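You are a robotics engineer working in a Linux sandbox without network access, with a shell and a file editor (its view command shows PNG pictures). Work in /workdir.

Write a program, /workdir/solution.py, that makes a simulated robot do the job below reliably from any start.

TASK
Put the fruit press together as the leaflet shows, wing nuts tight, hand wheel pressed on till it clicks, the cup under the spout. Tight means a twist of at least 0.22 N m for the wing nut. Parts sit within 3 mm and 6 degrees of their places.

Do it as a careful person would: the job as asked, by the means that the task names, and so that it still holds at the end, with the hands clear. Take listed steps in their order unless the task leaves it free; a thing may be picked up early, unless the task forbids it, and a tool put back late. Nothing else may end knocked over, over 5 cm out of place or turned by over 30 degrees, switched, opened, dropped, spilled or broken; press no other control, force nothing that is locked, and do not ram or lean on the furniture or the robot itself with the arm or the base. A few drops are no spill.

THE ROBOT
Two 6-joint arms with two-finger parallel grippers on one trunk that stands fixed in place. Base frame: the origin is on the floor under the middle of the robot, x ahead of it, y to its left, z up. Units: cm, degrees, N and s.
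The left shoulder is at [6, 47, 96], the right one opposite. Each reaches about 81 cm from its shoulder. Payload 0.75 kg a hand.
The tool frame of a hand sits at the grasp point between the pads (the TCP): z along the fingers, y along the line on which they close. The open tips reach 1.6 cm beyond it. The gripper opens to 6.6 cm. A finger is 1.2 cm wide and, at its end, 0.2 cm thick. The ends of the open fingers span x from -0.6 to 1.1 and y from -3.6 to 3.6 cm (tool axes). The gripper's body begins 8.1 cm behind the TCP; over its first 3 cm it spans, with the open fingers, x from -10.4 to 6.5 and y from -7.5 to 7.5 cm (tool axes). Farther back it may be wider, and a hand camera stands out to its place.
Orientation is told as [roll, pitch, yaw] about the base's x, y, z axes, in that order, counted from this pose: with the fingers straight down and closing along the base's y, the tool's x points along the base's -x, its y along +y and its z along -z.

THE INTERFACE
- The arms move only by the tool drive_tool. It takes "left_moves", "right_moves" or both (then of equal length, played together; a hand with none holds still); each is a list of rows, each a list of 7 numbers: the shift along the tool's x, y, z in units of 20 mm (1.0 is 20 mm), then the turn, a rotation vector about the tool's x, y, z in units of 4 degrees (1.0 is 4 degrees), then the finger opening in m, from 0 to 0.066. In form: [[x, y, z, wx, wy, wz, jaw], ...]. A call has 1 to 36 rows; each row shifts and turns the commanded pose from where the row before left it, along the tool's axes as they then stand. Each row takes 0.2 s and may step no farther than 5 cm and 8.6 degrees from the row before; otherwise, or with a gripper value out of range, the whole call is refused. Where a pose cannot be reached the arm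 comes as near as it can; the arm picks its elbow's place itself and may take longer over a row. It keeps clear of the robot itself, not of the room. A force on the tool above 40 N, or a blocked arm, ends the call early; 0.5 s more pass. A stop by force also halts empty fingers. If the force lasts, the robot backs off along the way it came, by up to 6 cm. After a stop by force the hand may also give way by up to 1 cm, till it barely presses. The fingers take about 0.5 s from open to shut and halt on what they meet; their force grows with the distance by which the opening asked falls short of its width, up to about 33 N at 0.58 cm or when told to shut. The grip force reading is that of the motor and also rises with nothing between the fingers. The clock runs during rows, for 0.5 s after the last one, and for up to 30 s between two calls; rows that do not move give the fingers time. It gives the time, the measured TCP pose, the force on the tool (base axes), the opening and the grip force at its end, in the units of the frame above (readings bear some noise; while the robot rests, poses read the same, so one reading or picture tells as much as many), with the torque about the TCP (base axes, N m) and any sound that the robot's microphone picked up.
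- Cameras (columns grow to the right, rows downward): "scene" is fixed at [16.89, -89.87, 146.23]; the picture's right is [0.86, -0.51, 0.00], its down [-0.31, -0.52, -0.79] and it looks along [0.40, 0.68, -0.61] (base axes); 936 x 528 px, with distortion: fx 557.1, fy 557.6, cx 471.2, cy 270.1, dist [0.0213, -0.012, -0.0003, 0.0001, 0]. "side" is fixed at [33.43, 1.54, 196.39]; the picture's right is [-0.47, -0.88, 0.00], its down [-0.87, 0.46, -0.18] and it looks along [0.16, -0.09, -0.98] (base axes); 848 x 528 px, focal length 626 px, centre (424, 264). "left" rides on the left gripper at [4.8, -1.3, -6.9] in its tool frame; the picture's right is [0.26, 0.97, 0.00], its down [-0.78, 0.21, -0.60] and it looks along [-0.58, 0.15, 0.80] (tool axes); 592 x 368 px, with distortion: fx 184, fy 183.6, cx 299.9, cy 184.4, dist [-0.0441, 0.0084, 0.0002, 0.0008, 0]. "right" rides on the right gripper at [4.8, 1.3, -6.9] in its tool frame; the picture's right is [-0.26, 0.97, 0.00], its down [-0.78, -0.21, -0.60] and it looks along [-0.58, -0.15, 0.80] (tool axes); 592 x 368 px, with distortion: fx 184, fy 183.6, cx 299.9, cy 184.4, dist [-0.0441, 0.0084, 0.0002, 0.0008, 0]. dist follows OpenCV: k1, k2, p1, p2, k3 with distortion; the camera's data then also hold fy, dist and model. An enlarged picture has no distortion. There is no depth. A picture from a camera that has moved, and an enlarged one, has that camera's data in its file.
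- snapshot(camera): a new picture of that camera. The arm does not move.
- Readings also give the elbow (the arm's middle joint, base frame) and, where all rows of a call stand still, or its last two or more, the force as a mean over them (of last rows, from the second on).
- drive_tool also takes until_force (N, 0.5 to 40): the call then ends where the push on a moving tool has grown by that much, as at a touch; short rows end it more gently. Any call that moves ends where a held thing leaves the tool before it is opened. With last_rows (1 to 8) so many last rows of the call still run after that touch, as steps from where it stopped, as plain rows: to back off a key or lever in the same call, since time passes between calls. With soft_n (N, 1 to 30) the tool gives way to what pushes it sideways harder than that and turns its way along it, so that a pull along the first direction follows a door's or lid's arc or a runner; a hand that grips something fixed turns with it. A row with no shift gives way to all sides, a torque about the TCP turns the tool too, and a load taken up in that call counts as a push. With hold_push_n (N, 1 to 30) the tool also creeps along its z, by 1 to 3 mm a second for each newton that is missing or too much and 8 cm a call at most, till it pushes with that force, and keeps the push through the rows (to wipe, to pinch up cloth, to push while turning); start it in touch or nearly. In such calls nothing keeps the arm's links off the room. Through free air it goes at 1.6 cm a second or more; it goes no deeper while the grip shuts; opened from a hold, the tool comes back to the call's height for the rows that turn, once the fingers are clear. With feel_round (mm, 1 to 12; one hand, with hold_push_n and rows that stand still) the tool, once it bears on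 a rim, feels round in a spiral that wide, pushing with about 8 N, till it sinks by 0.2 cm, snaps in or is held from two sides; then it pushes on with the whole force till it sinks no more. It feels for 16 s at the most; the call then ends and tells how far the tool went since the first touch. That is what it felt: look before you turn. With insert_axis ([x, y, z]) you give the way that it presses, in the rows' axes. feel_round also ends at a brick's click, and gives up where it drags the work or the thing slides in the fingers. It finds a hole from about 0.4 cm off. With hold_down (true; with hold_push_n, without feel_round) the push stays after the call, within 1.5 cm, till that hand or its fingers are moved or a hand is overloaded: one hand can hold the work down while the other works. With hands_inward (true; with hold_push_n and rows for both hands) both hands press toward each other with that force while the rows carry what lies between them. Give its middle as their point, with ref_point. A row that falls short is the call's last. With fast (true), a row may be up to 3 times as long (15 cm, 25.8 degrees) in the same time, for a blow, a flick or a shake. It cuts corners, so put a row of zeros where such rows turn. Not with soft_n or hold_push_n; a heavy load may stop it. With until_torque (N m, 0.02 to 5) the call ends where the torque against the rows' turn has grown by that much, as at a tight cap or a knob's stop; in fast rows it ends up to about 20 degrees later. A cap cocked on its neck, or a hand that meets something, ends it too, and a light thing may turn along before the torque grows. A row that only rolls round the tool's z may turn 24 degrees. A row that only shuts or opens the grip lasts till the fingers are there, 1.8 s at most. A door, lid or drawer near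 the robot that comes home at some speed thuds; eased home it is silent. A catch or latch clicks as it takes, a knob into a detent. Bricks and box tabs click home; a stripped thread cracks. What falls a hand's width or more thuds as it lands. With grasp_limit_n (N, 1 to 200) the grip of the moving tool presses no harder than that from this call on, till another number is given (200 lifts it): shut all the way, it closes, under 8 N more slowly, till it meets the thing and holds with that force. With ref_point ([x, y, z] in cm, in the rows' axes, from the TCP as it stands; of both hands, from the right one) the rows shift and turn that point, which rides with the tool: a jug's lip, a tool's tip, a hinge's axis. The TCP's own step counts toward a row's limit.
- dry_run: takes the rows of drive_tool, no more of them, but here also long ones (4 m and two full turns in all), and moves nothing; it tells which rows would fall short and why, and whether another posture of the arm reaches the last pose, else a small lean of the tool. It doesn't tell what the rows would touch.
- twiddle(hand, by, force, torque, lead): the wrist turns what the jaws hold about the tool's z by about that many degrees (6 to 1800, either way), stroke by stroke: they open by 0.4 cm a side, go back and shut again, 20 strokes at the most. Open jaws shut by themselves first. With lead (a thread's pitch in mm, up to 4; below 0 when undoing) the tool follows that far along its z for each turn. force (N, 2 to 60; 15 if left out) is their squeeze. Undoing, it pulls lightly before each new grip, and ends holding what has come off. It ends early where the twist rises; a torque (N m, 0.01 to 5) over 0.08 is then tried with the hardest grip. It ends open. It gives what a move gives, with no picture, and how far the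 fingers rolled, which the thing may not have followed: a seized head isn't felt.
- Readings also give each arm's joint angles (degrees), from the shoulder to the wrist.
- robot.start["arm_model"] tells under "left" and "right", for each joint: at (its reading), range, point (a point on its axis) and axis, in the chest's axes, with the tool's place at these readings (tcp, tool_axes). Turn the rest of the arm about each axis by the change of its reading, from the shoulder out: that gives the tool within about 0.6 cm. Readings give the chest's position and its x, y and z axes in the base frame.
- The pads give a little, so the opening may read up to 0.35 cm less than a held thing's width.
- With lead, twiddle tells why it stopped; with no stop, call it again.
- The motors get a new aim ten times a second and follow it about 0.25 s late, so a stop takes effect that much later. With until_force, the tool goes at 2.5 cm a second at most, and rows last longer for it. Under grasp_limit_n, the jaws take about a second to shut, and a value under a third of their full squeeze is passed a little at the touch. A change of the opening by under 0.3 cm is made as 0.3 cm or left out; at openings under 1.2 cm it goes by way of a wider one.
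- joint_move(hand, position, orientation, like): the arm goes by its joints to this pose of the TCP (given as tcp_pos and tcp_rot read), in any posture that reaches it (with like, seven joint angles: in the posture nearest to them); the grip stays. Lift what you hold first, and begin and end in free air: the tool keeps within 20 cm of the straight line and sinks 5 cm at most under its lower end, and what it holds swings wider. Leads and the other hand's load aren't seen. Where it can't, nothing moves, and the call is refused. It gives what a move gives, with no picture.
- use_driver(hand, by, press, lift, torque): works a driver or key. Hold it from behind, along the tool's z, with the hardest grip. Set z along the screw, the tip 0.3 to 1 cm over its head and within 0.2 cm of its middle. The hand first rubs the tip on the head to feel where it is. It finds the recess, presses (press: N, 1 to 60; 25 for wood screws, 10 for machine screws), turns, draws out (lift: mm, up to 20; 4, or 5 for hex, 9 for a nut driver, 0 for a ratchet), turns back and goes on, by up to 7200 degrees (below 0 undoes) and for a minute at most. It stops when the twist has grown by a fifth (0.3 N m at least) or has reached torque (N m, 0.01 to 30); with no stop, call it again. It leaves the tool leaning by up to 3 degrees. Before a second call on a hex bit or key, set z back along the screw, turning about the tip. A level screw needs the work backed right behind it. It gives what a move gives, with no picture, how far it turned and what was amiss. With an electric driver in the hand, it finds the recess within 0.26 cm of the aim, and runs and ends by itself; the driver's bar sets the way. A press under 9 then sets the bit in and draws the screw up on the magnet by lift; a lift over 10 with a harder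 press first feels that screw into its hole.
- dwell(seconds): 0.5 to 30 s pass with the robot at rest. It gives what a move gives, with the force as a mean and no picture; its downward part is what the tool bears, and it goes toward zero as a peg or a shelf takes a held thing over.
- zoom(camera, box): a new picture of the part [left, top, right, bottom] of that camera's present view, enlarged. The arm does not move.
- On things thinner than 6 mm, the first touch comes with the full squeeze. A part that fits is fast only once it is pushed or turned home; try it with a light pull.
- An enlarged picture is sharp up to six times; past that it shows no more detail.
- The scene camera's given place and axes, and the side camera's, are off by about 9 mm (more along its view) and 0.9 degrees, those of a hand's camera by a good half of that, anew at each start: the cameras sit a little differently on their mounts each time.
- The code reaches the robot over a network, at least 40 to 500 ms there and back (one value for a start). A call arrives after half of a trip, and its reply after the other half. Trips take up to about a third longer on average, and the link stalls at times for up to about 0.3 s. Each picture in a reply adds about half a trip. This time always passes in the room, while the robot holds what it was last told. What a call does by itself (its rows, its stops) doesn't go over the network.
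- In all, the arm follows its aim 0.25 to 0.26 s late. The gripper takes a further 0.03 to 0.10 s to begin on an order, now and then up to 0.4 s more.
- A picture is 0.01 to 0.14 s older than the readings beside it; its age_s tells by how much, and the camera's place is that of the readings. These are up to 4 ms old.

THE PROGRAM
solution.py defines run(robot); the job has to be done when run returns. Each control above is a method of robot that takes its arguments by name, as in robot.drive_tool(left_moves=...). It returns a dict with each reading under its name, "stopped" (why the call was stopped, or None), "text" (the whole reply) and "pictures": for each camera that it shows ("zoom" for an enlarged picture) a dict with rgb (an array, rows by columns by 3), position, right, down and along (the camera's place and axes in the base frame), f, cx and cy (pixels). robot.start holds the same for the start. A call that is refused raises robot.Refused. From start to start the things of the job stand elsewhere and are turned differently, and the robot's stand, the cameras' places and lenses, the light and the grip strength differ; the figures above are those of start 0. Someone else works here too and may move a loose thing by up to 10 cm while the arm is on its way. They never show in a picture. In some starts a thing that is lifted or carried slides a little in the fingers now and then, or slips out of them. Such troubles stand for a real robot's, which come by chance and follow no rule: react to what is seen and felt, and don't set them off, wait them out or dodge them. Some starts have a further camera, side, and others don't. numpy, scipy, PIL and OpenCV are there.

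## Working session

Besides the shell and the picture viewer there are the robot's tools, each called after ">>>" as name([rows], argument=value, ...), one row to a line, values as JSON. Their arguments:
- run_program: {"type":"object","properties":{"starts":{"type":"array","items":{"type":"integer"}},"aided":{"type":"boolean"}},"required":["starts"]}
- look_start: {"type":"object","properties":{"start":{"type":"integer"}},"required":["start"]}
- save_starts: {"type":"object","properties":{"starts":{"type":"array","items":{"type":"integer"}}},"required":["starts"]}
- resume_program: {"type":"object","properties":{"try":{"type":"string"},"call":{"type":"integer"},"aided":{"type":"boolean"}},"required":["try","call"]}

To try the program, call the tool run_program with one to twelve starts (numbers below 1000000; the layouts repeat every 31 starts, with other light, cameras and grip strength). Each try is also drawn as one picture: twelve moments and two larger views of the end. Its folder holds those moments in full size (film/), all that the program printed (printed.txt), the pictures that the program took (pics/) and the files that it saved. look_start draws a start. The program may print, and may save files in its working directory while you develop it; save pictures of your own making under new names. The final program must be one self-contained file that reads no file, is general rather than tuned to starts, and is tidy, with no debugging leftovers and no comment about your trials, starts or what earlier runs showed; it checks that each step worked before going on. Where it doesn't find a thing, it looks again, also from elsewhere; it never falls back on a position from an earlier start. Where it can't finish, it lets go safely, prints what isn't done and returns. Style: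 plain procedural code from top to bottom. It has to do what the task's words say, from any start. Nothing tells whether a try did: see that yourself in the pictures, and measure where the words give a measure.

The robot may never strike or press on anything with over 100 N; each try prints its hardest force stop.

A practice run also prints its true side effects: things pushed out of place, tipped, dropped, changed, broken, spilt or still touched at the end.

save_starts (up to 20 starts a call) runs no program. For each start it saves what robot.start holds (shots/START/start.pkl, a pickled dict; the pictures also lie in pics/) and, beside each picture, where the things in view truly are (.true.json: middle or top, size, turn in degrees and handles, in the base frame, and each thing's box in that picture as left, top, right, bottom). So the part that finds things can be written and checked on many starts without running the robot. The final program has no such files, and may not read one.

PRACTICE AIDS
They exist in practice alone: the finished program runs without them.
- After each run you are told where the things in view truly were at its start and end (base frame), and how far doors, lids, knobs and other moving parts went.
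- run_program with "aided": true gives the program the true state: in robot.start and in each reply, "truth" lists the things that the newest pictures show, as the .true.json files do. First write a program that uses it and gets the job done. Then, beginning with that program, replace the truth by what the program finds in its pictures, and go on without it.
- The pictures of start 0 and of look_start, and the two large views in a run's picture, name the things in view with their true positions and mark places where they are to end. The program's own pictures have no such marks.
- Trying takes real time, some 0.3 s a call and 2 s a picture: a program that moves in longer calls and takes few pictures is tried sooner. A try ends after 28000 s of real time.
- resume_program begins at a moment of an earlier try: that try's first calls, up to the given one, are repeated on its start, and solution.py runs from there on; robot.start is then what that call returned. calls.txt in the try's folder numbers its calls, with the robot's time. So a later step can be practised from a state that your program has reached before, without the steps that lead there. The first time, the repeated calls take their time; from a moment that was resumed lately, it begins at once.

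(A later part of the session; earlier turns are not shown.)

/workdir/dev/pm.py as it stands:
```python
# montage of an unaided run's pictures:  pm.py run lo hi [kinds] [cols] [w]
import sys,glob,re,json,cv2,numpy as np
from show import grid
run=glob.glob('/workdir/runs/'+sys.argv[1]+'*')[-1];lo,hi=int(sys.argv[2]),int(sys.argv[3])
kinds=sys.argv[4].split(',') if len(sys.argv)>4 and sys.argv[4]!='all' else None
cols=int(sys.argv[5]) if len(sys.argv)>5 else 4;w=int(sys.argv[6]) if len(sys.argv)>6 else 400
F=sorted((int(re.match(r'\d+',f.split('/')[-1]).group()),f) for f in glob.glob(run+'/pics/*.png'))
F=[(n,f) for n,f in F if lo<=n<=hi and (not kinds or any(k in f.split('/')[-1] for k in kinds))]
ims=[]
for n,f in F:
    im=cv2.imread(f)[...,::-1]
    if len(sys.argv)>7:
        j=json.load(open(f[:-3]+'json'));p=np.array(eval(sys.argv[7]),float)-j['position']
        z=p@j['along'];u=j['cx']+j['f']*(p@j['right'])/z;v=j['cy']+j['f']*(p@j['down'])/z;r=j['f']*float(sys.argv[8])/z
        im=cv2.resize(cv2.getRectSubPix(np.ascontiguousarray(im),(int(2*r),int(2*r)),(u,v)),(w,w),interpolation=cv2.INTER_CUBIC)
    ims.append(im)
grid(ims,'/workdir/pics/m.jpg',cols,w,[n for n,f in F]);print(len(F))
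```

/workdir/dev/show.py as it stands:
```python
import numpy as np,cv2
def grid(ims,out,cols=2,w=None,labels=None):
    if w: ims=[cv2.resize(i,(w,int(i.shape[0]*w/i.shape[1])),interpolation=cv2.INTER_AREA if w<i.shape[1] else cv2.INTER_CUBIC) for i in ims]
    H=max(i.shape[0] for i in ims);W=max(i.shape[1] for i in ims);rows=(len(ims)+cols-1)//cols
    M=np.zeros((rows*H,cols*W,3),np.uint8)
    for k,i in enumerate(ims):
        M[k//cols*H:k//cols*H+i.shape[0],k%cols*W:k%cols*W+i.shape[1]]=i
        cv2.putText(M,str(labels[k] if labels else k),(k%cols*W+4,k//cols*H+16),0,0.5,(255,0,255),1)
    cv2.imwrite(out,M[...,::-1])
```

View /workdir/pics/end2.jpg

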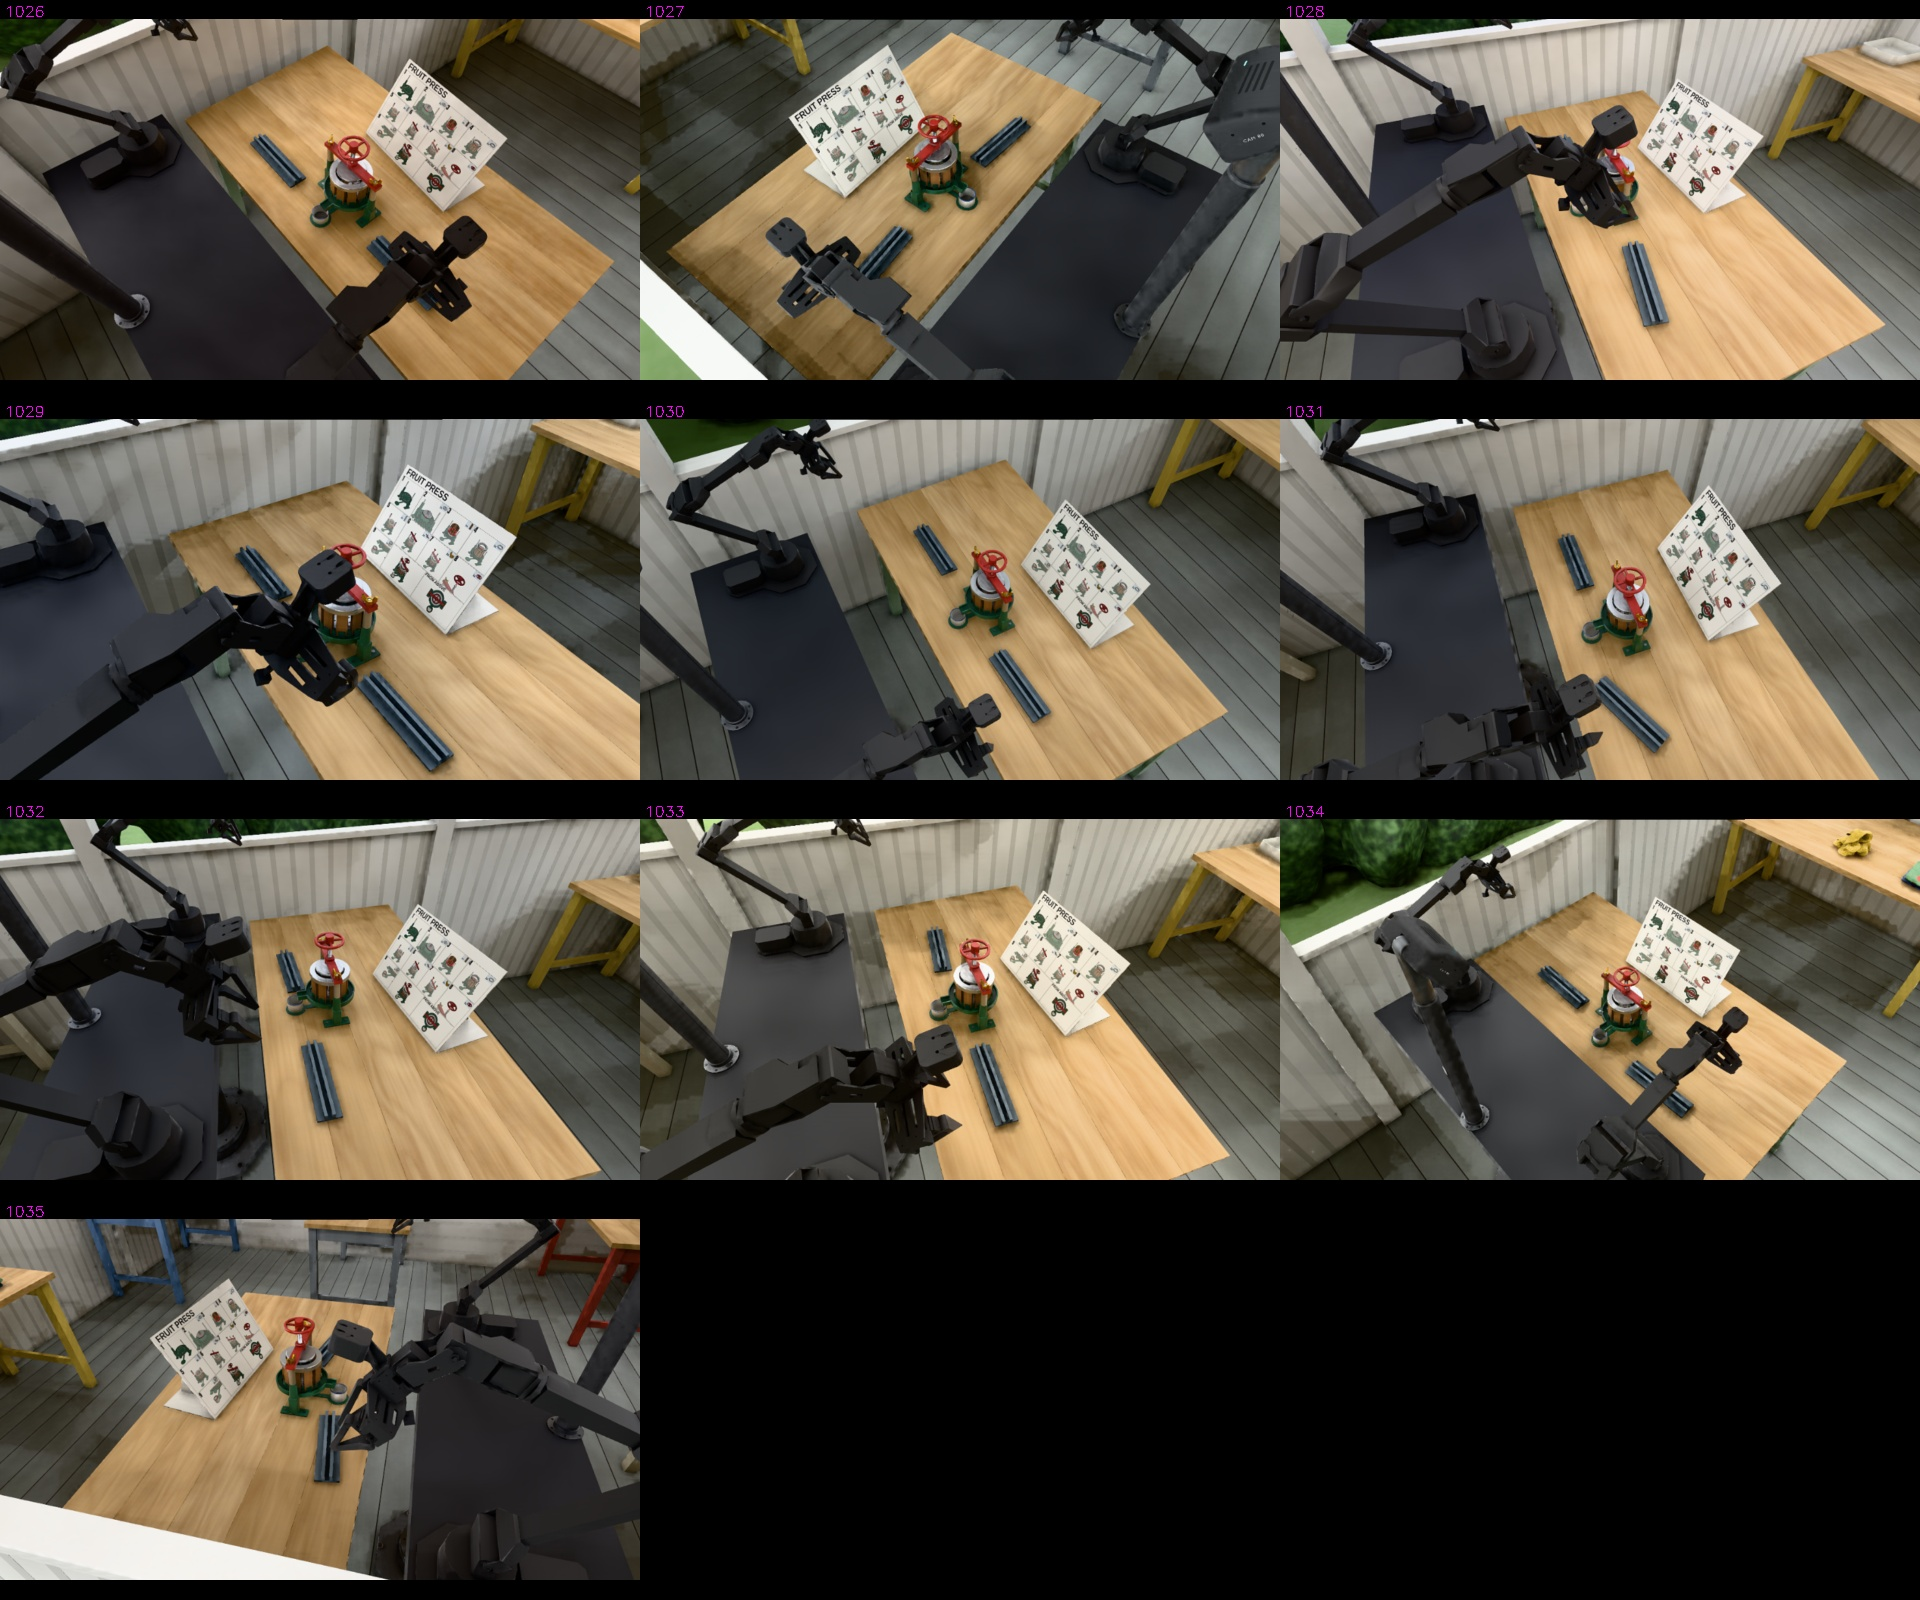

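```bash
cd /workdir; for s in 1029 1030 1031; do echo == $s; awk '{ $1="";$2="";$3=""; print }' runs/070_start$s/calls.txt | sort | uniq -c | sort -rn | head; done; cat dev/src/i_motion.py
```

```text
== 1029
   1258    drive_tool
    307    zoom
     58    snapshot
     21    joint_move
== 1030
   1349    drive_tool
    390    zoom
     58    snapshot
     21    joint_move
== 1031
   1066    drive_tool
    275    zoom
     52    snapshot
     17    joint_move


# ---------------------------------------------------------------- moving the arms
# The joints are soft: a command has to lead its joint by the sag and, the way it moves, by the friction.

def call(control, **arguments):
    try:
        reply = getattr(world.robot, control)(**arguments)
    except world.robot.Refused:
        raise Setback('the robot refused a move')
    if 'out of reach' in reply['text']:
        reply['stopped'] = 'out of reach'
    for arm in world.arms:
        q = read_joints(arm, reply)
        loosen(arm, np.abs(q - arm.q))
        arm.q, arm.opening = q, reply[arm.name + '_finger_gap']
    return reply


def bracing(arm, q, force, lever=np.zeros(3)):
    """How far the commands have to lead the joints for the tool to give that force at that lever from the TCP."""
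    return np.degrees(np.degrees(force @ about(jacobian(arm, q), lever)[:3]) / 100 / STIFFNESS)


def sag_and_friction(arm, q):
    T = forward(arm, q)
    r = norm((T[:3, 3] - 14 * T[:3, 2] - arm.shoulder)[:2])
    load = bracing(arm, q, Z * arm.held.kind.weight) if arm.held else 0
    return np.array([0, -0.024 * r, -0.7, 0, -0.15, 0]) + load, np.array([0.25, 0.0145 * r, 0.45, 0.3, 0.35, 0.3])


def follow_up(arm, aim, reply):
    """Note the new command. After a stop the robot has set its own, which is known only roughly."""
    if np.abs(aim - arm.q).max() > 90:
        aim = backward(arm, forward(arm, aim), arm.q)
    arm.aim, arm.astray = (arm.q + 0.75 * sag_and_friction(arm, arm.q)[0], True) if reply['stopped'] else (aim, arm.astray)
    thing = arm.held
    if thing and (arm.opening < 0.08 < arm.width - 0.3 or 'left the tool' in reply['text'] and arm.opening < 0.08):
        lose(thing)
        raise Setback(f'the {thing.kind.name} slipped out of the fingers')
    if thing and abs(arm.opening - arm.width) > 0.45:
        arm.width = arm.opening
        raise Setback(f'the {thing.kind.name} has turned in the fingers')


def swing_to(arm, aim):
    """Go by the joints; this also makes the command known exactly."""
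    T = forward(arm, aim)
    angles = Rotation.from_matrix(T[:3, :3] @ FINGERS_DOWN).as_euler('xyz', degrees=True)
    reply = call('joint_move', hand=arm.name, position=T[:3, 3].tolist(), orientation=angles.tolist(),
                 like=np.insert(aim * arm.mirror, 2, 0).tolist())
    arm.astray = False
    follow_up(arm, aim, reply)


def stepped(arm, a, b):
    """Commands that lead from a to b, at most a row apart."""
    step = gap(forward(arm, a), forward(arm, b))
    if norm(step[:3]) < 4.8 and norm(step[3:]) < 8.3 and np.abs(b - a).max() < 30:
        return [b]
    return stepped(arm, a, (a + b) / 2) + stepped(arm, (a + b) / 2, b)


def drive(arm, aims, may_stop=False, **options):
    """Send the command through these postures, a row for each, or more rows where the way is long."""
    path = [arm.aim]
    for aim in np.clip(aims, *END_STOPS):
        path += stepped(arm, path[-1], aim)
    for some in np.array_split(path[1:], 1 + (len(path) - 2) // 36):
        poses = forward(arm, np.vstack([arm.aim, some]))
        rows = [[*step[:3, 3] / 2, *rotvec(step[:3, :3]) / 4, arm.jaw / 100] for step in inverse(poses[:-1]) @ poses[1:]]
        reply = call('drive_tool', **{arm.name + '_moves': np.array(rows).tolist()}, **options)
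        follow_up(arm, some[-1], reply)
        if reply['stopped'] and not may_stop:
            raise Bump('the arm met something on its way')
        if reply['stopped']:
            break
    return reply


def aims_for(arm, postures):
    """The commands that bring the joints through these true postures."""
    last = true_joints(arm)
    unseen, aims = last - arm.q - arm.bias, []
    lead = arm.aim - arm.q - arm.bias - sag_and_friction(arm, arm.q)[0]
    for q in postures:
        sag, friction = sag_and_friction(arm, q)
        lead = np.clip(lead + 4 * (q - last), -friction, friction)
        aims.append(q - unseen + sag + lead)
        last = q
    return np.array(aims)


def run_up(arm, goal, way):
    """Draw back along way and come to the goal afresh, so that every joint's friction acts the same each time."""
    q = joints_for(arm, goal, true_joints(arm))
    back = joints_for(arm, shifted(goal, way), q) - q
    back = np.where(back < 0, -1, 1) * np.maximum(np.abs(back), 0.2)
    sag, friction = sag_and_friction(arm, q)
    aim, lead = q - true_joints(arm) + arm.q + sag + arm.bias, -np.sign(back) * friction
    drive(arm, [aim + back * share - lead for share in (0.7, 1, 1)] + [aim + back * share + lead for share in np.linspace(1, 0, 6)])


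def correction(arm, miss, point):
    """The turn of the joints that makes up for a miss of that point of the hand."""
    J = about(jacobian(arm, arm.q), point - tool_pose(arm)[:3, 3]) * np.array([[5], [5], [5], [1], [1], [1]])
    return np.linalg.solve(J.T @ J + 0.05 * np.eye(6), J.T @ (miss * [5, 5, 5, 1, 1, 1]))


def learn(arm, miss, point):
    bias = arm.bias + correction(arm, miss, point)
    arm.bias = bias * 3.5 / max(np.abs(bias).max(), 3.5)


def rest(arm):
    return drive(arm, [arm.q + sag_and_friction(arm, arm.q)[0] + arm.bias] * 2)


def postures_to(arm, goals, pace):
    """Postures along straight lines through the tool poses, at most pace apart."""
    q, T, postures = true_joints(arm), tool_pose(arm), []
    for goal in goals:
        step = gap(T, goal)
        n = 1 + int(max(norm(step[:3]) / pace, norm(step[3:]) / 4))
        for k in range(n):
            q = joints_for(arm, nudged(T, step * (k + 1) / n), q)
            postures.append(q)
        T = goal
    if np.abs(np.diff([true_joints(arm)] + postures, axis=0)).max() > 100:
        raise Setback('the wrist would have to turn over')
    return postures


def glide(arm, *goals, pace=0.5):
    drive(arm, aims_for(arm, postures_to(arm, goals, pace)))


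def set_jaws(arm, opening, **options):
    arm.jaw = opening
    drive(arm, [arm.q + sag_and_friction(arm, arm.q)[0] + arm.bias] * 3, **options)


def shut(arm, force=200):
    """Close the jaws while the arm keeps its command, and any push that goes with it."""
    arm.jaw = 0
    return drive(arm, [arm.aim] * 5, True, grasp_limit_n=force)


def easing(n):
    """Shares of a way for n rows that begin and end slowly."""
    shares = np.cumsum(np.minimum(np.minimum(np.arange(n), np.arange(n)[::-1]) * 0.4 + 0.3, 1))
    return shares / shares[-1]


def sweep(arm, stops):
    """Go through the postures by the joints, easing into and out of each. One row leaps over the straight wrist.
    Tells whether the arm got there."""
    postures = [true_joints(arm)]
    for stop in stops:
        path = joint_path(postures[-1], stop, 60)
        steps = np.array([gap(A, B) for A, B in zip(forward(arm, path[:-1]), forward(arm, path[1:]))])
        length = np.r_[0, np.cumsum(np.max([norm(steps[:, :3]) / 4.2, norm(steps[:, 3:]) / 7.2, np.abs(np.diff(path, axis=0)).max(1) / 12], 0))]
        postures.extend(np.array([np.interp(easing(int(length[-1]) + 3) * length[-1], length, angles) for angles in path.T]).T)
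    arm.bias, aims = np.zeros(6), [arm.aim]
    for aim in aims_for(arm, postures[1:]):
        leap = np.copysign(LEAP, aim[4])
        bends = [-leap, leap] * int(aims[-1][4] * leap < 0) + [max(aim[4], leap, key=abs)]
        aims += [np.r_[aim[:4], bend, aim[5]] for bend in bends]
    stopped = drive(arm, aims[1:], True)['stopped']
    if stopped and stopped != 'out of reach':
        raise Bump('the arm met something on its way')
    return not stopped and np.abs(true_joints(arm) - stops[-1]).max() < 20


def travel(arm, goal):
    """Take the arm out into the open, and on to the open air next to the goal."""
    for _ in range(4):
        others = hindrances(arm)
        start = open_air(arm, true_joints(arm), others)
        stops = route(arm, start, open_air(arm, goal, others), others)
        if np.abs(start - true_joints(arm)).max() > 0.01:
            glide(arm, tool_at(arm, start), pace=0.8)
        if arm.astray:
            with suppress(Setback):
                swing_to(arm, np.clip(arm.q + sag_and_friction(arm, arm.q)[0], LOWEST, HIGHEST))
        if not stops or sweep(arm, stops):
            return
    raise Setback('the arm took another posture')


def other_arm(arm):
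    return world.arms[arm is world.arms[0]]


def parked(arm):
    return np.abs(arm.q - PARK).max() < 5


def park(arm):
    if not parked(arm):
        travel(arm, PARK + world.x[arm.error])
```

```bash
cd /workdir; sed -n 1,40p solution.py; echo ...; grep -n "#" solution.py | cut -c1-190; grep -n -i "start [0-9]\|trial\|earlier run\|debug\|layout" solution.py; grep -n "print(" solution.py | cut -c1-170
```

```text
"""Put the fruit press together: strainer, staves, hoop, sleeves, yoke, wing nuts, hand wheel and cup, in that order.

The parts are found by fitting models of them to the pictures. Each is grasped, measured in the fingers against its seat,
lowered by feel and then looked at. A step that did not work is planned anew from what the cameras show.
"""
from contextlib import suppress
from functools import lru_cache, partial
from itertools import chain, islice, permutations

import cv2
import numpy as np
from scipy.spatial.transform import Rotation

cv2.setNumThreads(1)


class Record:
    def __init__(self, **fields):
        vars(self).update(fields)


class Setback(Exception):
    """A step that did not work and may be tried again."""


class Surprise(Setback):
    """A part that is not where it was thought to be."""


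class Missing(Setback):
    """A part that was looked for everywhere in vain."""


class Bump(Setback):
    """A move that the robot stopped."""


# ---------------------------------------------------------------- poses (cm, degrees)

X, Y, Z = np.eye(3)
...
38:# ---------------------------------------------------------------- poses (cm, degrees)
112:# ---------------------------------------------------------------- solid models
113:# A model is a set of convex solids and upright drums. Its marks are what a camera can see of it: rows
114:# of point, direction and flank. A mark with a flank lies that far beside a drum's axis, on its outline.
273:# ---------------------------------------------------------------- arm kinematics
341:# ---------------------------------------------------------------- the press and its parts
428:# ---------------------------------------------------------------- the robot's own shape
459:# ---------------------------------------------------------------- what is known of the room
460:# One Kalman filter holds the errors of the cameras' mounts, of the arms' readings and of every thing's pose.
598:# ---------------------------------------------------------------- fitting models to pictures
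779:# ---------------------------------------------------------------- finding things on the table
885:# ---------------------------------------------------------------- choosing grips and ways
1380:# ---------------------------------------------------------------- where the parts belong
1437:# ---------------------------------------------------------------- moving the arms
1438:# The joints are soft: a command has to lead its joint by the sag and, the way it moves, by the friction.
1638:# ---------------------------------------------------------------- looking
1953:# ---------------------------------------------------------------- taking and setting parts
2314:# ---------------------------------------------------------------- wing nuts and hand wheel
2315:# A nut is turned by the level hand, which swings about the post and takes a new grip for each stroke.
2483:# ---------------------------------------------------------------- the job
1343:    """Postures that lead from start to goal clear of everything: straight, over the top, or found by trial."""
2456:    print(f'a wing nut is tight: {twist:.2f} N m, {10 * depth:.1f} mm down its post')
2479:        print('the hand wheel has clicked')
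2588:                    print(f'trying again: the {kind.name} sits askew')
2599:            print(f'trying again: {setback}')
2614:            print(f'trying again: {setback}')
2647:        print('the press is put together')
2649:        print(f'giving up: {setback}; not done: ' + ', '.join(step[0] for step in STEPS[done:]))
```

View /workdir/runs/070_start1029/film.png

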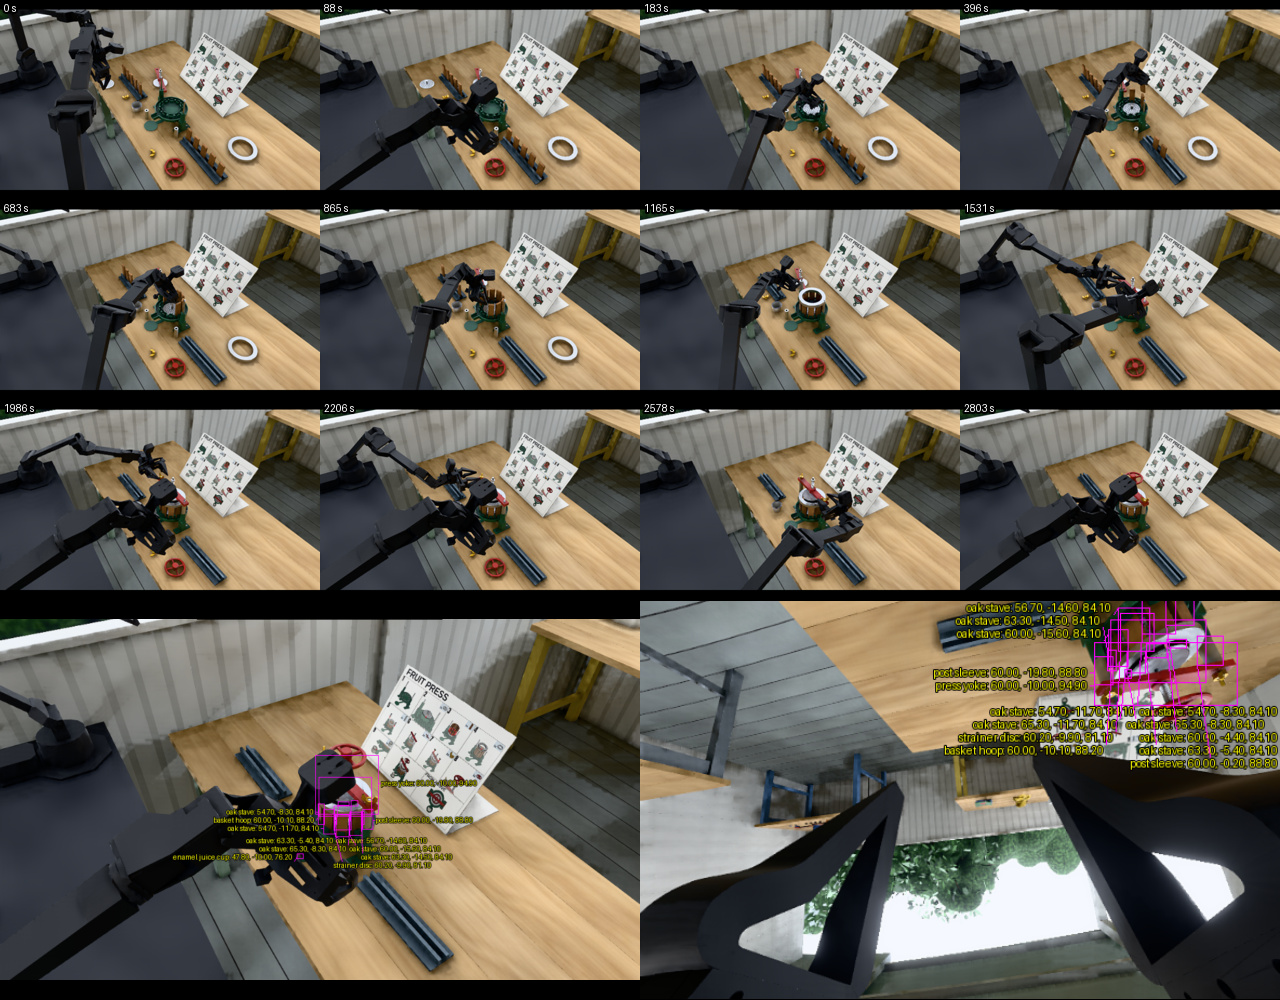

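```bash
cd /workdir; cat dev/src/k_handle.py
```

```text
# ---------------------------------------------------------------- taking and setting parts

SLIDING = np.array([0.15, 0.02, 0.15, 0.4, 3, 0.4])
SETTLING = np.array([0.1, 0.1, 0.1, 2, 2, 4])
SURE_ENOUGH, TO_TABLE = 0.06, 0.4


def near(arm, T, way, posture):
    travel(arm, joints_for(arm, shifted(T, way), posture))
    rest(arm)


def settle(arm, goal, point, way, tolerance):
    """Come along way until the point (in the tool's frame) lies where the tool pose goal puts it; tells what is missing."""
    for attempt in range(5):
        run_up(arm, goal, way)
        miss = gap(tool_pose(arm) @ at(*point), goal @ at(*point))
        if attempt and -miss[:3] @ unit(way) > 0.7:
            break
        learn(arm, 0.85 * miss, apply(goal, point))
        if norm(miss[:3]) < tolerance:
            break
    return norm(miss[:3])


def grasp_pose(move):
    return place(move.thing) @ move.thing.kind.alike[move.take.index] @ move.grip.T


def look_at_fingers(arm, thing, play=SHIFTING, landmarks=()):
    """Measure a thing at or between the fingers: with the fixed cameras or the other hand's if the hand's own does not show it."""
    points = np.vstack([outline(thing.kind, place(thing)), ball(tool_pose(arm)[:3, 3], 2.5)])
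    seen = look(thing, [arm.fingers, *landmarks], points, [arm.camera], play)
    second = seen or look(thing, [arm.fingers, *landmarks], points, fixed_cameras(), play)
    seen, helper = seen if second is None else second, other_arm(arm)
    if seen is None and not thing.hand and watch(helper, points[::3], thing):
        seen = look(thing, [arm.fingers, *landmarks], points, [helper.camera], play)
        park(helper)
    return seen


def in_groove(stave, rack):
    """A stave in a rack has gone wherever the rack went; it may have slid along the groove."""
    T = inverse(place(rack)) @ place(stave)
    doubt(rack, [0.2, 0.2, 0, 0, 0, 1])
    tie(stave, rack, nearest_alike(STAVE, at(apply(T, STAVE.middle)[0], 0, RACK_FLOOR), T), [0.3, 0.06, 0.03, 0.7, 0.5, 1])


def hold(arm, thing, grip):
    """The jaws have shut: the thing now lies between the pads, squared to them."""
    T = inverse(tool_pose(arm)) @ place(thing)
    slip = inverse(grip) @ inverse(T)
    reseat(thing, pose(rot(rotvec(slip[:3, :3]) * [1, 0, 1]), slip[:3, 3] * Y) @ T, np.zeros(6), arm)
    doubt(thing, [0.15, 0.06, 0.15, 1.5, 3, 1.5])
    arm.held, arm.width, thing.seated = thing, arm.opening, False


def let_go(move, T, sigma=SETTLING):
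    """Leave the held part, which will then have that pose, and draw the hand back."""
    arm, thing = move.arm, move.thing
    if move.put.spot.rim or thing.kind is not CUP:
        rest(arm)
    for daring in (0, 0.5):
        out = way_out(arm, true_joints(arm), move.grip, hindrances(arm), scenery(shapes_of([thing])), daring=daring)
        if out.cost < np.inf:
            break
    reseat(thing, T, sigma)
    arm.held, arm.jaw = None, out.opening
    drive(arm, [arm.aim] * 3)
    run_back(arm, out.way)


def run_back(arm, way):
    glide(arm, shifted(tool_pose(arm), way))
    rest(arm)


def grasp(move):
    arm, thing, way = move.arm, move.thing, move.take.way
    planned, racks = place(thing), [rack for rack in [move.take.spot.anchor] if rack.kind is RACK]
    for rack in racks:
        in_groove(thing, rack)
    set_jaws(arm, move.take.opening)
    near(arm, grasp_pose(move), way, move.take.q)
    for share in (0.6, 0):
        if look_at_fingers(arm, thing, SHIFTING * [1, 1, 1, 2, 2, 0.1] if racks else SHIFTING, racks) is False:
            lose(thing)
            raise Surprise(f'the {thing.kind.name} is not where it was')
        if norm(gap(planned, place(thing)) * [1, 1, 1, 0.2, 0.2, 0.1]) > 2.5:
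            raise Surprise(f'the {thing.kind.name} has shifted')
        glide(arm, *[shifted(grasp_pose(move), way * part) for part in ((1, 0.75) if share else (0.2,))])
        if settle(arm, shifted(grasp_pose(move), way * share), np.zeros(3), way * 0.15, 0.3 if share else 0.2) > 0.7:
            run_back(arm, way * (1 - share))
            doubt(thing, SHIFTING)
            raise Setback(f'the fingers did not get round the {thing.kind.name}')
    if thing.kind is NUT:
        glide(arm, shifted(grasp_pose(move), -Z * TO_TABLE))
        drive(arm, [arm.aim + bracing(arm, arm.q, -Z * 1.5)] * 2)
        shut(arm)
    else:
        set_jaws(arm, 0, grasp_limit_n=200)
    if abs(arm.opening - move.grip.width + 0.15) > 0.4:
        set_jaws(arm, move.take.opening)
        run_back(arm, way)
        lose(thing)
        raise Setback(f'the fingers missed the {thing.kind.name}')
    hold(arm, thing, thing.kind.alike[move.take.index] @ move.grip.T)
    arm.errand = move


def draw_out(move, path):
    """Lift the held part by these shifts; if it sticks, leave it where it is."""
    arm, start, before = move.arm, tool_pose(move.arm), place(move.thing)
    stopped = drive(arm, aims_for(arm, postures_to(arm, [shifted(start, shift) for shift in path], 0.5)), True)['stopped']
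    if stopped or tool_pose(arm)[2, 3] - start[2, 3] < min(path[-1][2] - 1.6, 1.0):
        with suppress(Setback):
            glide(arm, start)
        let_go(move, before, 2.5 * SETTLING)
        raise Setback(f'the {move.thing.kind.name} sticks')


def goal_of(move, shift=0.0, home=False):
    """Where the part is to be let go, or to come to rest, as things are now known."""
    where = move.put.spot
    T = (where.homes if home else where.places)[move.put.index] @ inverse(move.thing.kind.alike[move.take.index])
    return shifted(place(where.anchor) @ inverse(where.origin) @ T, shift)


def entry_of(move):
    """How far over its goal the part meets the rim."""
    return move.put.spot.rim - (goal_of(move) - goal_of(move, home=True))[2, 3]


def tool_for(move, shift=0.0):
    return goal_of(move, shift) @ inverse(own_pose(move.thing))


def foot_of(move):
    """The middle of the held part's underside, in the tool's frame."""
    return apply(own_pose(move.thing) @ move.thing.kind.alike[move.take.index], np.zeros(3))


def miss_of(move):
    """The shift from the held part's foot to its goal."""
    return apply(tool_for(move), foot_of(move)) - apply(tool_pose(move.arm), foot_of(move))


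def mouth_of(move):
    return apply(tool_for(move, Z * entry_of(move)), foot_of(move))


def widest_doubt(move):
    """The standard deviation of the held part's foot against its spot, as a vector the way it is greatest."""
    J = (sway(move.thing, mouth_of(move)) - sway(move.put.spot.anchor, mouth_of(move)))[:3] * [[1], [1], [0.6]]
    values, vectors = np.linalg.eigh(J @ world.P @ J.T)
    return vectors[:, -1] * np.sqrt(values[-1])


def look_at_seat(move, cameras):
    thing, anchor = move.thing, move.put.spot.anchor
    marks = [anchor] if anchor.kind is RACK else [world.base] + [t for t in world.things if t.kind is YOKE and t.seated]
    return look(thing, marks, np.vstack([outline(thing.kind, place(thing)), ball(mouth_of(move), 4)]), cameras)


def take_aim(move, *limits):
    """Measure the part against its seat, unless it can't be made out. The other hand's camera helps, from the sides where
    more doubt is left than the limits allow."""
    helper = other_arm(move.arm)
    rest(move.arm)
    doubt(move.thing, SLIDING / 2)
    seen = look_at_seat(move, [camera for camera in world.cameras if camera is not helper.camera or not parked(helper)])
    for limit in limits:
        if norm(widest_doubt(move)) > limit and watch(helper, ball(mouth_of(move) + Z, 1.5), move.thing, unit(widest_doubt(move))):
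            seen = look_at_seat(move, [helper.camera])
    return seen is not False


def peck(move, scatter):
    """Dab the part at the rim, righting the aim each time, until it dips in."""
    arm, entry = move.arm, entry_of(move)
    depth = 0.6 if entry else 0.3
    for k in range(5 if scatter else 3):
        aside = scatter * np.array([np.cos(2.5 * k), np.sin(2.5 * k), 0]) * (k > 0)
        run_up(arm, tool_for(move, Z * (entry - depth) + aside), Z * (depth + 0.6))
        miss = miss_of(move)
        if -miss[2] < entry - 0.25 and norm(miss[:2]) < 0.6 or entry < 0.5 and norm(miss[:2] + aside[:2]) < 0.08:
            return True
        learn(arm, np.r_[0.8 * (miss + aside)[:2], np.zeros(4)], apply(tool_pose(arm), foot_of(move)))
    return False


def lower(move):
    """Take the part down until it stands or sticks; tells whether it may be let go there."""
    entry = entry_of(move)
    for depth in np.unique([1.2, entry + 0.4, entry + 1.0, entry + 1.6]):
        glide(move.arm, tool_for(move, Z * (entry - depth)))
        sunk = entry + miss_of(move)[2]
        if sunk < min(entry - 0.7, 0.55) or entry and norm(miss_of(move)[:2]) > 0.9:
            return False
        if depth > entry and (move.put.spot.deep_enough or entry - 0.3) < sunk < depth - 0.15:
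            return True
    return sunk > min(entry - 0.4, entry / 2)


def gone_in(move):
    """A stave may give way in the fingers instead of going in: see that its foot is down between the walls."""
    if move.thing.kind is not STAVE:
        return True
    doubt(move.thing, 2 * SLIDING)
    seen = take_aim(move, 2 * SURE_ENOUGH)
    miss, entry = miss_of(move), entry_of(move)
    return seen and norm(miss[:2]) < 0.5 and entry + miss[2] > min(0.6, 0.62 * entry)


def thread_in(move):
    """Bring the part from just over its rim down into its seat. An aim that has to be changed much is taken again."""
    arm, where = move.arm, move.put.spot
    way = 0.8 * unit(where.path[0])
    for attempt in range(6):
        with suppress(Bump):
            settle(arm, tool_for(move, Z * (entry_of(move) + 0.6)), foot_of(move), way, 0.3)
            meant = tool_for(move)
            aimed = take_aim(move, 0 if attempt % 2 else SURE_ENOUGH, SURE_ENOUGH)
            if not (within_reach(move, true_joints(arm)) or restance(move) and within_reach(move, true_joints(arm))):
                break
            if norm(gap(meant, tool_for(move)) * [1, 1, 1, 0.14, 0.14, 0.03]) < 1.2:
                entry = entry_of(move)
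                settle(arm, tool_for(move, Z * (entry + 0.4)), foot_of(move), way, 0.15)
                if aimed and peck(move, 0.04 * attempt * bool(entry)) and (not entry or lower(move) and gone_in(move)):
                    if not where.finish or where.finish(move):
                        return
        draw_out(move, [Z * (entry_of(move) + 0.8 + miss_of(move)[2])])
    raise Setback(f'the {move.thing.kind.name} did not go in')


def within_reach(move, posture):
    q = joints_for(move.arm, tool_for(move), posture)
    room = room_left(move.arm, q, move.arm.opening, hindrances(move.arm), move.put.spot.daring)
    return excess(move.arm, q) < 1 and np.abs(q - posture).max() < 45 and room > -0.5


def restance(move):
    """Choose the part's pose at its spot anew, for the grip as it has turned out; tells whether there is one."""
    stance = stance_at(move.thing, move.put.spot, move.arm, present_grip(move))
    move.put = move.put if stance is NO_WAY else stance
    return stance is not NO_WAY


def present_grip(move):
    """The grip as it has turned out."""
    T = inverse(own_pose(move.thing) @ move.thing.kind.alike[move.take.index])
    return Record(T=T, width=move.arm.opening + 0.12, opening=move.grip.opening + move.arm.opening + 0.12 - move.grip.width, cost=0.0)


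def deliver(move, exact):
    """Carry the held part to its spot and leave it there."""
    arm, thing, where = move.arm, move.thing, move.put.spot
    if where.finish is tip_over:
        return tip_over(move)
    for attempt in range(3):
        restance(move)
        near(arm, tool_for(move), where.path[-1] + Z, move.put.q)
        doubt(thing, SLIDING)
        look_at_seat(move, [arm.camera])
        q = joints_for(arm, tool_for(move), move.put.q)
        if excess(arm, q) < 1 and room_left(arm, q, arm.opening, hindrances(arm), where.daring) > -0.1 + 0.2 * (attempt == 0):
            break
    else:
        raise Setback(f'the {thing.kind.name} sits badly in the fingers')
    glide(arm, *[tool_for(move, shift) for shift in [where.path[-1] + Z, *where.path[::-1]] if norm(shift) > entry_of(move) + 0.9])
    if exact or where.rim:
        thread_in(move)
    else:
        settle(arm, tool_for(move, Z * 0.6), foot_of(move), Z * 0.8, 0.25)
        if where.finish:
            return where.finish(move)
        lower(move)
    let_go(move, goal_of(move, home=True))


def carry(move, exact):
    """Make the move. A part that is already on its way into the spot is only pushed on."""
    park(other_arm(move.arm))
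    grasp(move)
    miss, turn = miss_of(move), gap(tool_pose(move.arm), tool_for(move))[3:]
    if norm(miss[:2]) < 0.5 and norm(turn) < 20 and -miss[2] < entry_of(move) - 0.5 and not move.put.spot.finish:
        if lower(move) and gone_in(move):
            return let_go(move, goal_of(move, home=True))
    draw_out(move, move.take.spot.path)
    look_at_fingers(move.arm, move.thing)
    deliver(move, exact)


def shove(move):
    arm, thing, way = move.arm, move.thing, move.take.way
    start = place(thing) @ move.grip.T
    park(other_arm(arm))
    set_jaws(arm, move.take.opening)
    near(arm, start, way, move.take.q)
    look_at_fingers(arm, thing)
    start = shifted(start, apply(place(thing), thing.kind.middle) - apply(move.take.spot.places[0], thing.kind.middle))
    glide(arm, shifted(start, way), shifted(start, way * 0.2))
    settle(arm, start, np.zeros(3), way * 0.15, 0.25)
    glide(arm, shifted(start, move.take.spot.path[-1]), start, pace=0.25)
    run_back(arm, way)


def rake(thing, shift, move):
    """Sweep the thing along the table with the held stave, and put the stave back."""
    glide(move.arm, tool_for(move), tool_for(move, shift), tool_for(move, 0.8 * shift), tool_for(move, 0.8 * shift + 3 * Z), pace=0.3)
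    reseat(thing, shifted(place(thing), 0.8 * shift), STANDING)
    lose(thing)
    put_aside(move.arm)


def tip_over(move):
    """Stand the held part on its edge, ease the grip and draw the hand out from under it as far as there is room."""
    arm, thing, tool = move.arm, move.thing, tool_at(move.arm, move.put.q)
    tool = shifted(tool, Z * max(TABLE - apply(tool @ own_pose(thing), thing.kind.skin)[:, 2].min(), -0.1))
    near(arm, tool, Z * 3, move.put.q)
    glide(arm, tool)
    lose(thing)
    set_jaws(arm, min(arm.opening + 0.7, 6.6))
    others, ways = hindrances(arm), np.outer(np.arange(1, 13), unit(tool[:3, 2] * [-1, -1, 0]) + Z * 0.05)
    free = [excess(arm, q) == 0 and room_left(arm, q, arm.opening, others, 0.5) > 0 for q in joints_for(arm, shifted(tool, ways), move.put.q)]
    if free[0]:
        glide(arm, shifted(tool, ways[np.argmin(free + [False]) - 1]), pace=4)
    rest(arm)


def put_aside(arm):
    """Put what the hand holds back where it stood, or on a free place of the table: upright if the grip allows."""
    errand = arm.errand
    if norm(miss_of(errand)[:2]) < 1 and -miss_of(errand)[2] < entry_of(errand) + 0.5:
        draw_out(errand, [Z * (entry_of(errand) + 1.5 + miss_of(errand)[2])])
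    turned = abs(arm.opening + 0.15 - errand.grip.width) > 0.5
    move = Record(thing=arm.held, arm=arm, grip=errand.grip if turned else present_grip(errand), cost=0.0, take=errand.take)
    source = errand.take.spot
    back = [source] if source.anchor.kind is RACK and source is not errand.put.spot and not turned else []
    anyhow = (tipping_spot(move.thing.kind, stop, 180) for stop in islice(free_places(move.thing, []), 30))
    arm.errand = move
    for stop in chain(back, islice(free_places(move.thing, [[move]]), 80), anyhow):
        move.put = stance_at(move.thing, stop, arm, move.grip)
        if move.put is not NO_WAY:
            return deliver(move, False)
    move.put = errand.put
    raise Setback(f'there is no place to put down the {move.thing.kind.name}')


def inspect(thing, play, closely=False):
    """Look at a thing that has been let go, from elsewhere too if it does not show. It is lost if it is not there."""
    points, marks = outline(thing.kind, place(thing), 1.6), [world.base]
    seen = None if closely else look(thing, marks, points, world.cameras, play)
    for arm in free_arms(points[0]):
        if not seen and watch(arm, points[::5], thing, unit(world.random.normal(size=3)) * closely):
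            seen = look(thing, marks, points, world.cameras if closely else [arm.camera], play)
    if seen is False:
        lose(thing)
        raise Setback(f'the {thing.kind.name} is not where it was put')
```

```bash
cd /workdir/dev; awk '$2>1380 && $2<1960' ../runs/070_start1029/calls.txt | awk '$4!="drive_tool" && $4!="zoom"' | tr '\n' ';'; echo; awk '$2>1380 && $2<1960' ../runs/070_start1029/calls.txt | sed -n '1p;$p'; python pm.py 070_start1029 900 1260 scene 4 480
```

```text
846 1381.7 s joint_move;849 1386.1 s joint_move;861 1406.1 s snapshot;862 1406.3 s snapshot;938 1530.6 s snapshot;939 1530.8 s snapshot;
845 1380.8 s drive_tool
1165 1959.0 s drive_tool
2
```

View /workdir/pics/m.jpg

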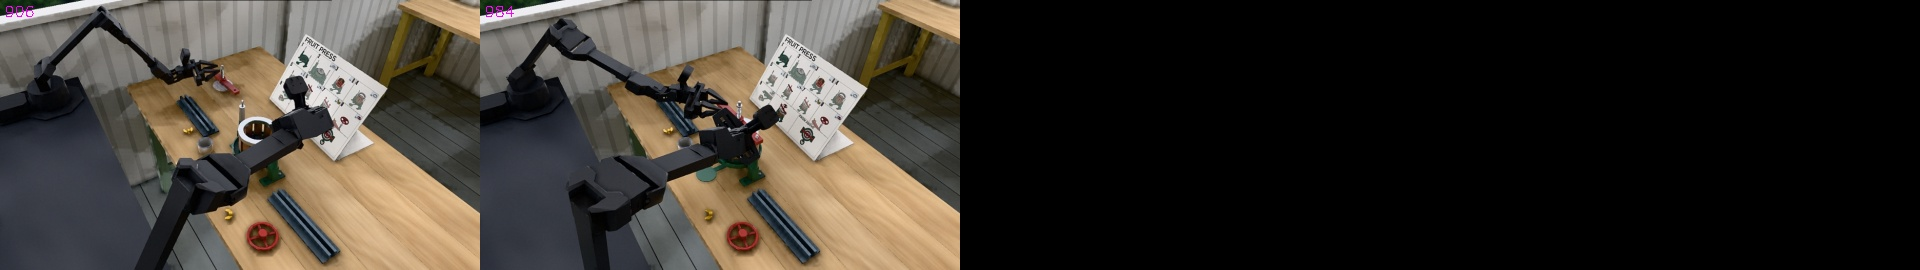

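```bash
cd /workdir/dev; awk '$4!="drive_tool" && $4!="zoom" && $2>1000 {printf "%s@%d:%s ",$1,$2,substr($4,1,4)}' ../runs/070_start1029/calls.txt; echo; python pm.py 070_start1029 740 990 all 10 190
```

```text
635@1050:snap 636@1050:snap 672@1104:snap 673@1105:snap 711@1165:snap 712@1165:snap 747@1217:snap 748@1217:snap 837@1368:join 840@1373:join 843@1377:join 846@1381:join 849@1386:join 861@1406:snap 862@1406:snap 938@1530:snap 939@1530:snap 1297@2206:snap 1298@2206:snap 1302@2210:join 1557@2673:snap 1558@2673:snap 1561@2677:join 1608@2742:snap 1609@2742:snap 
64
```

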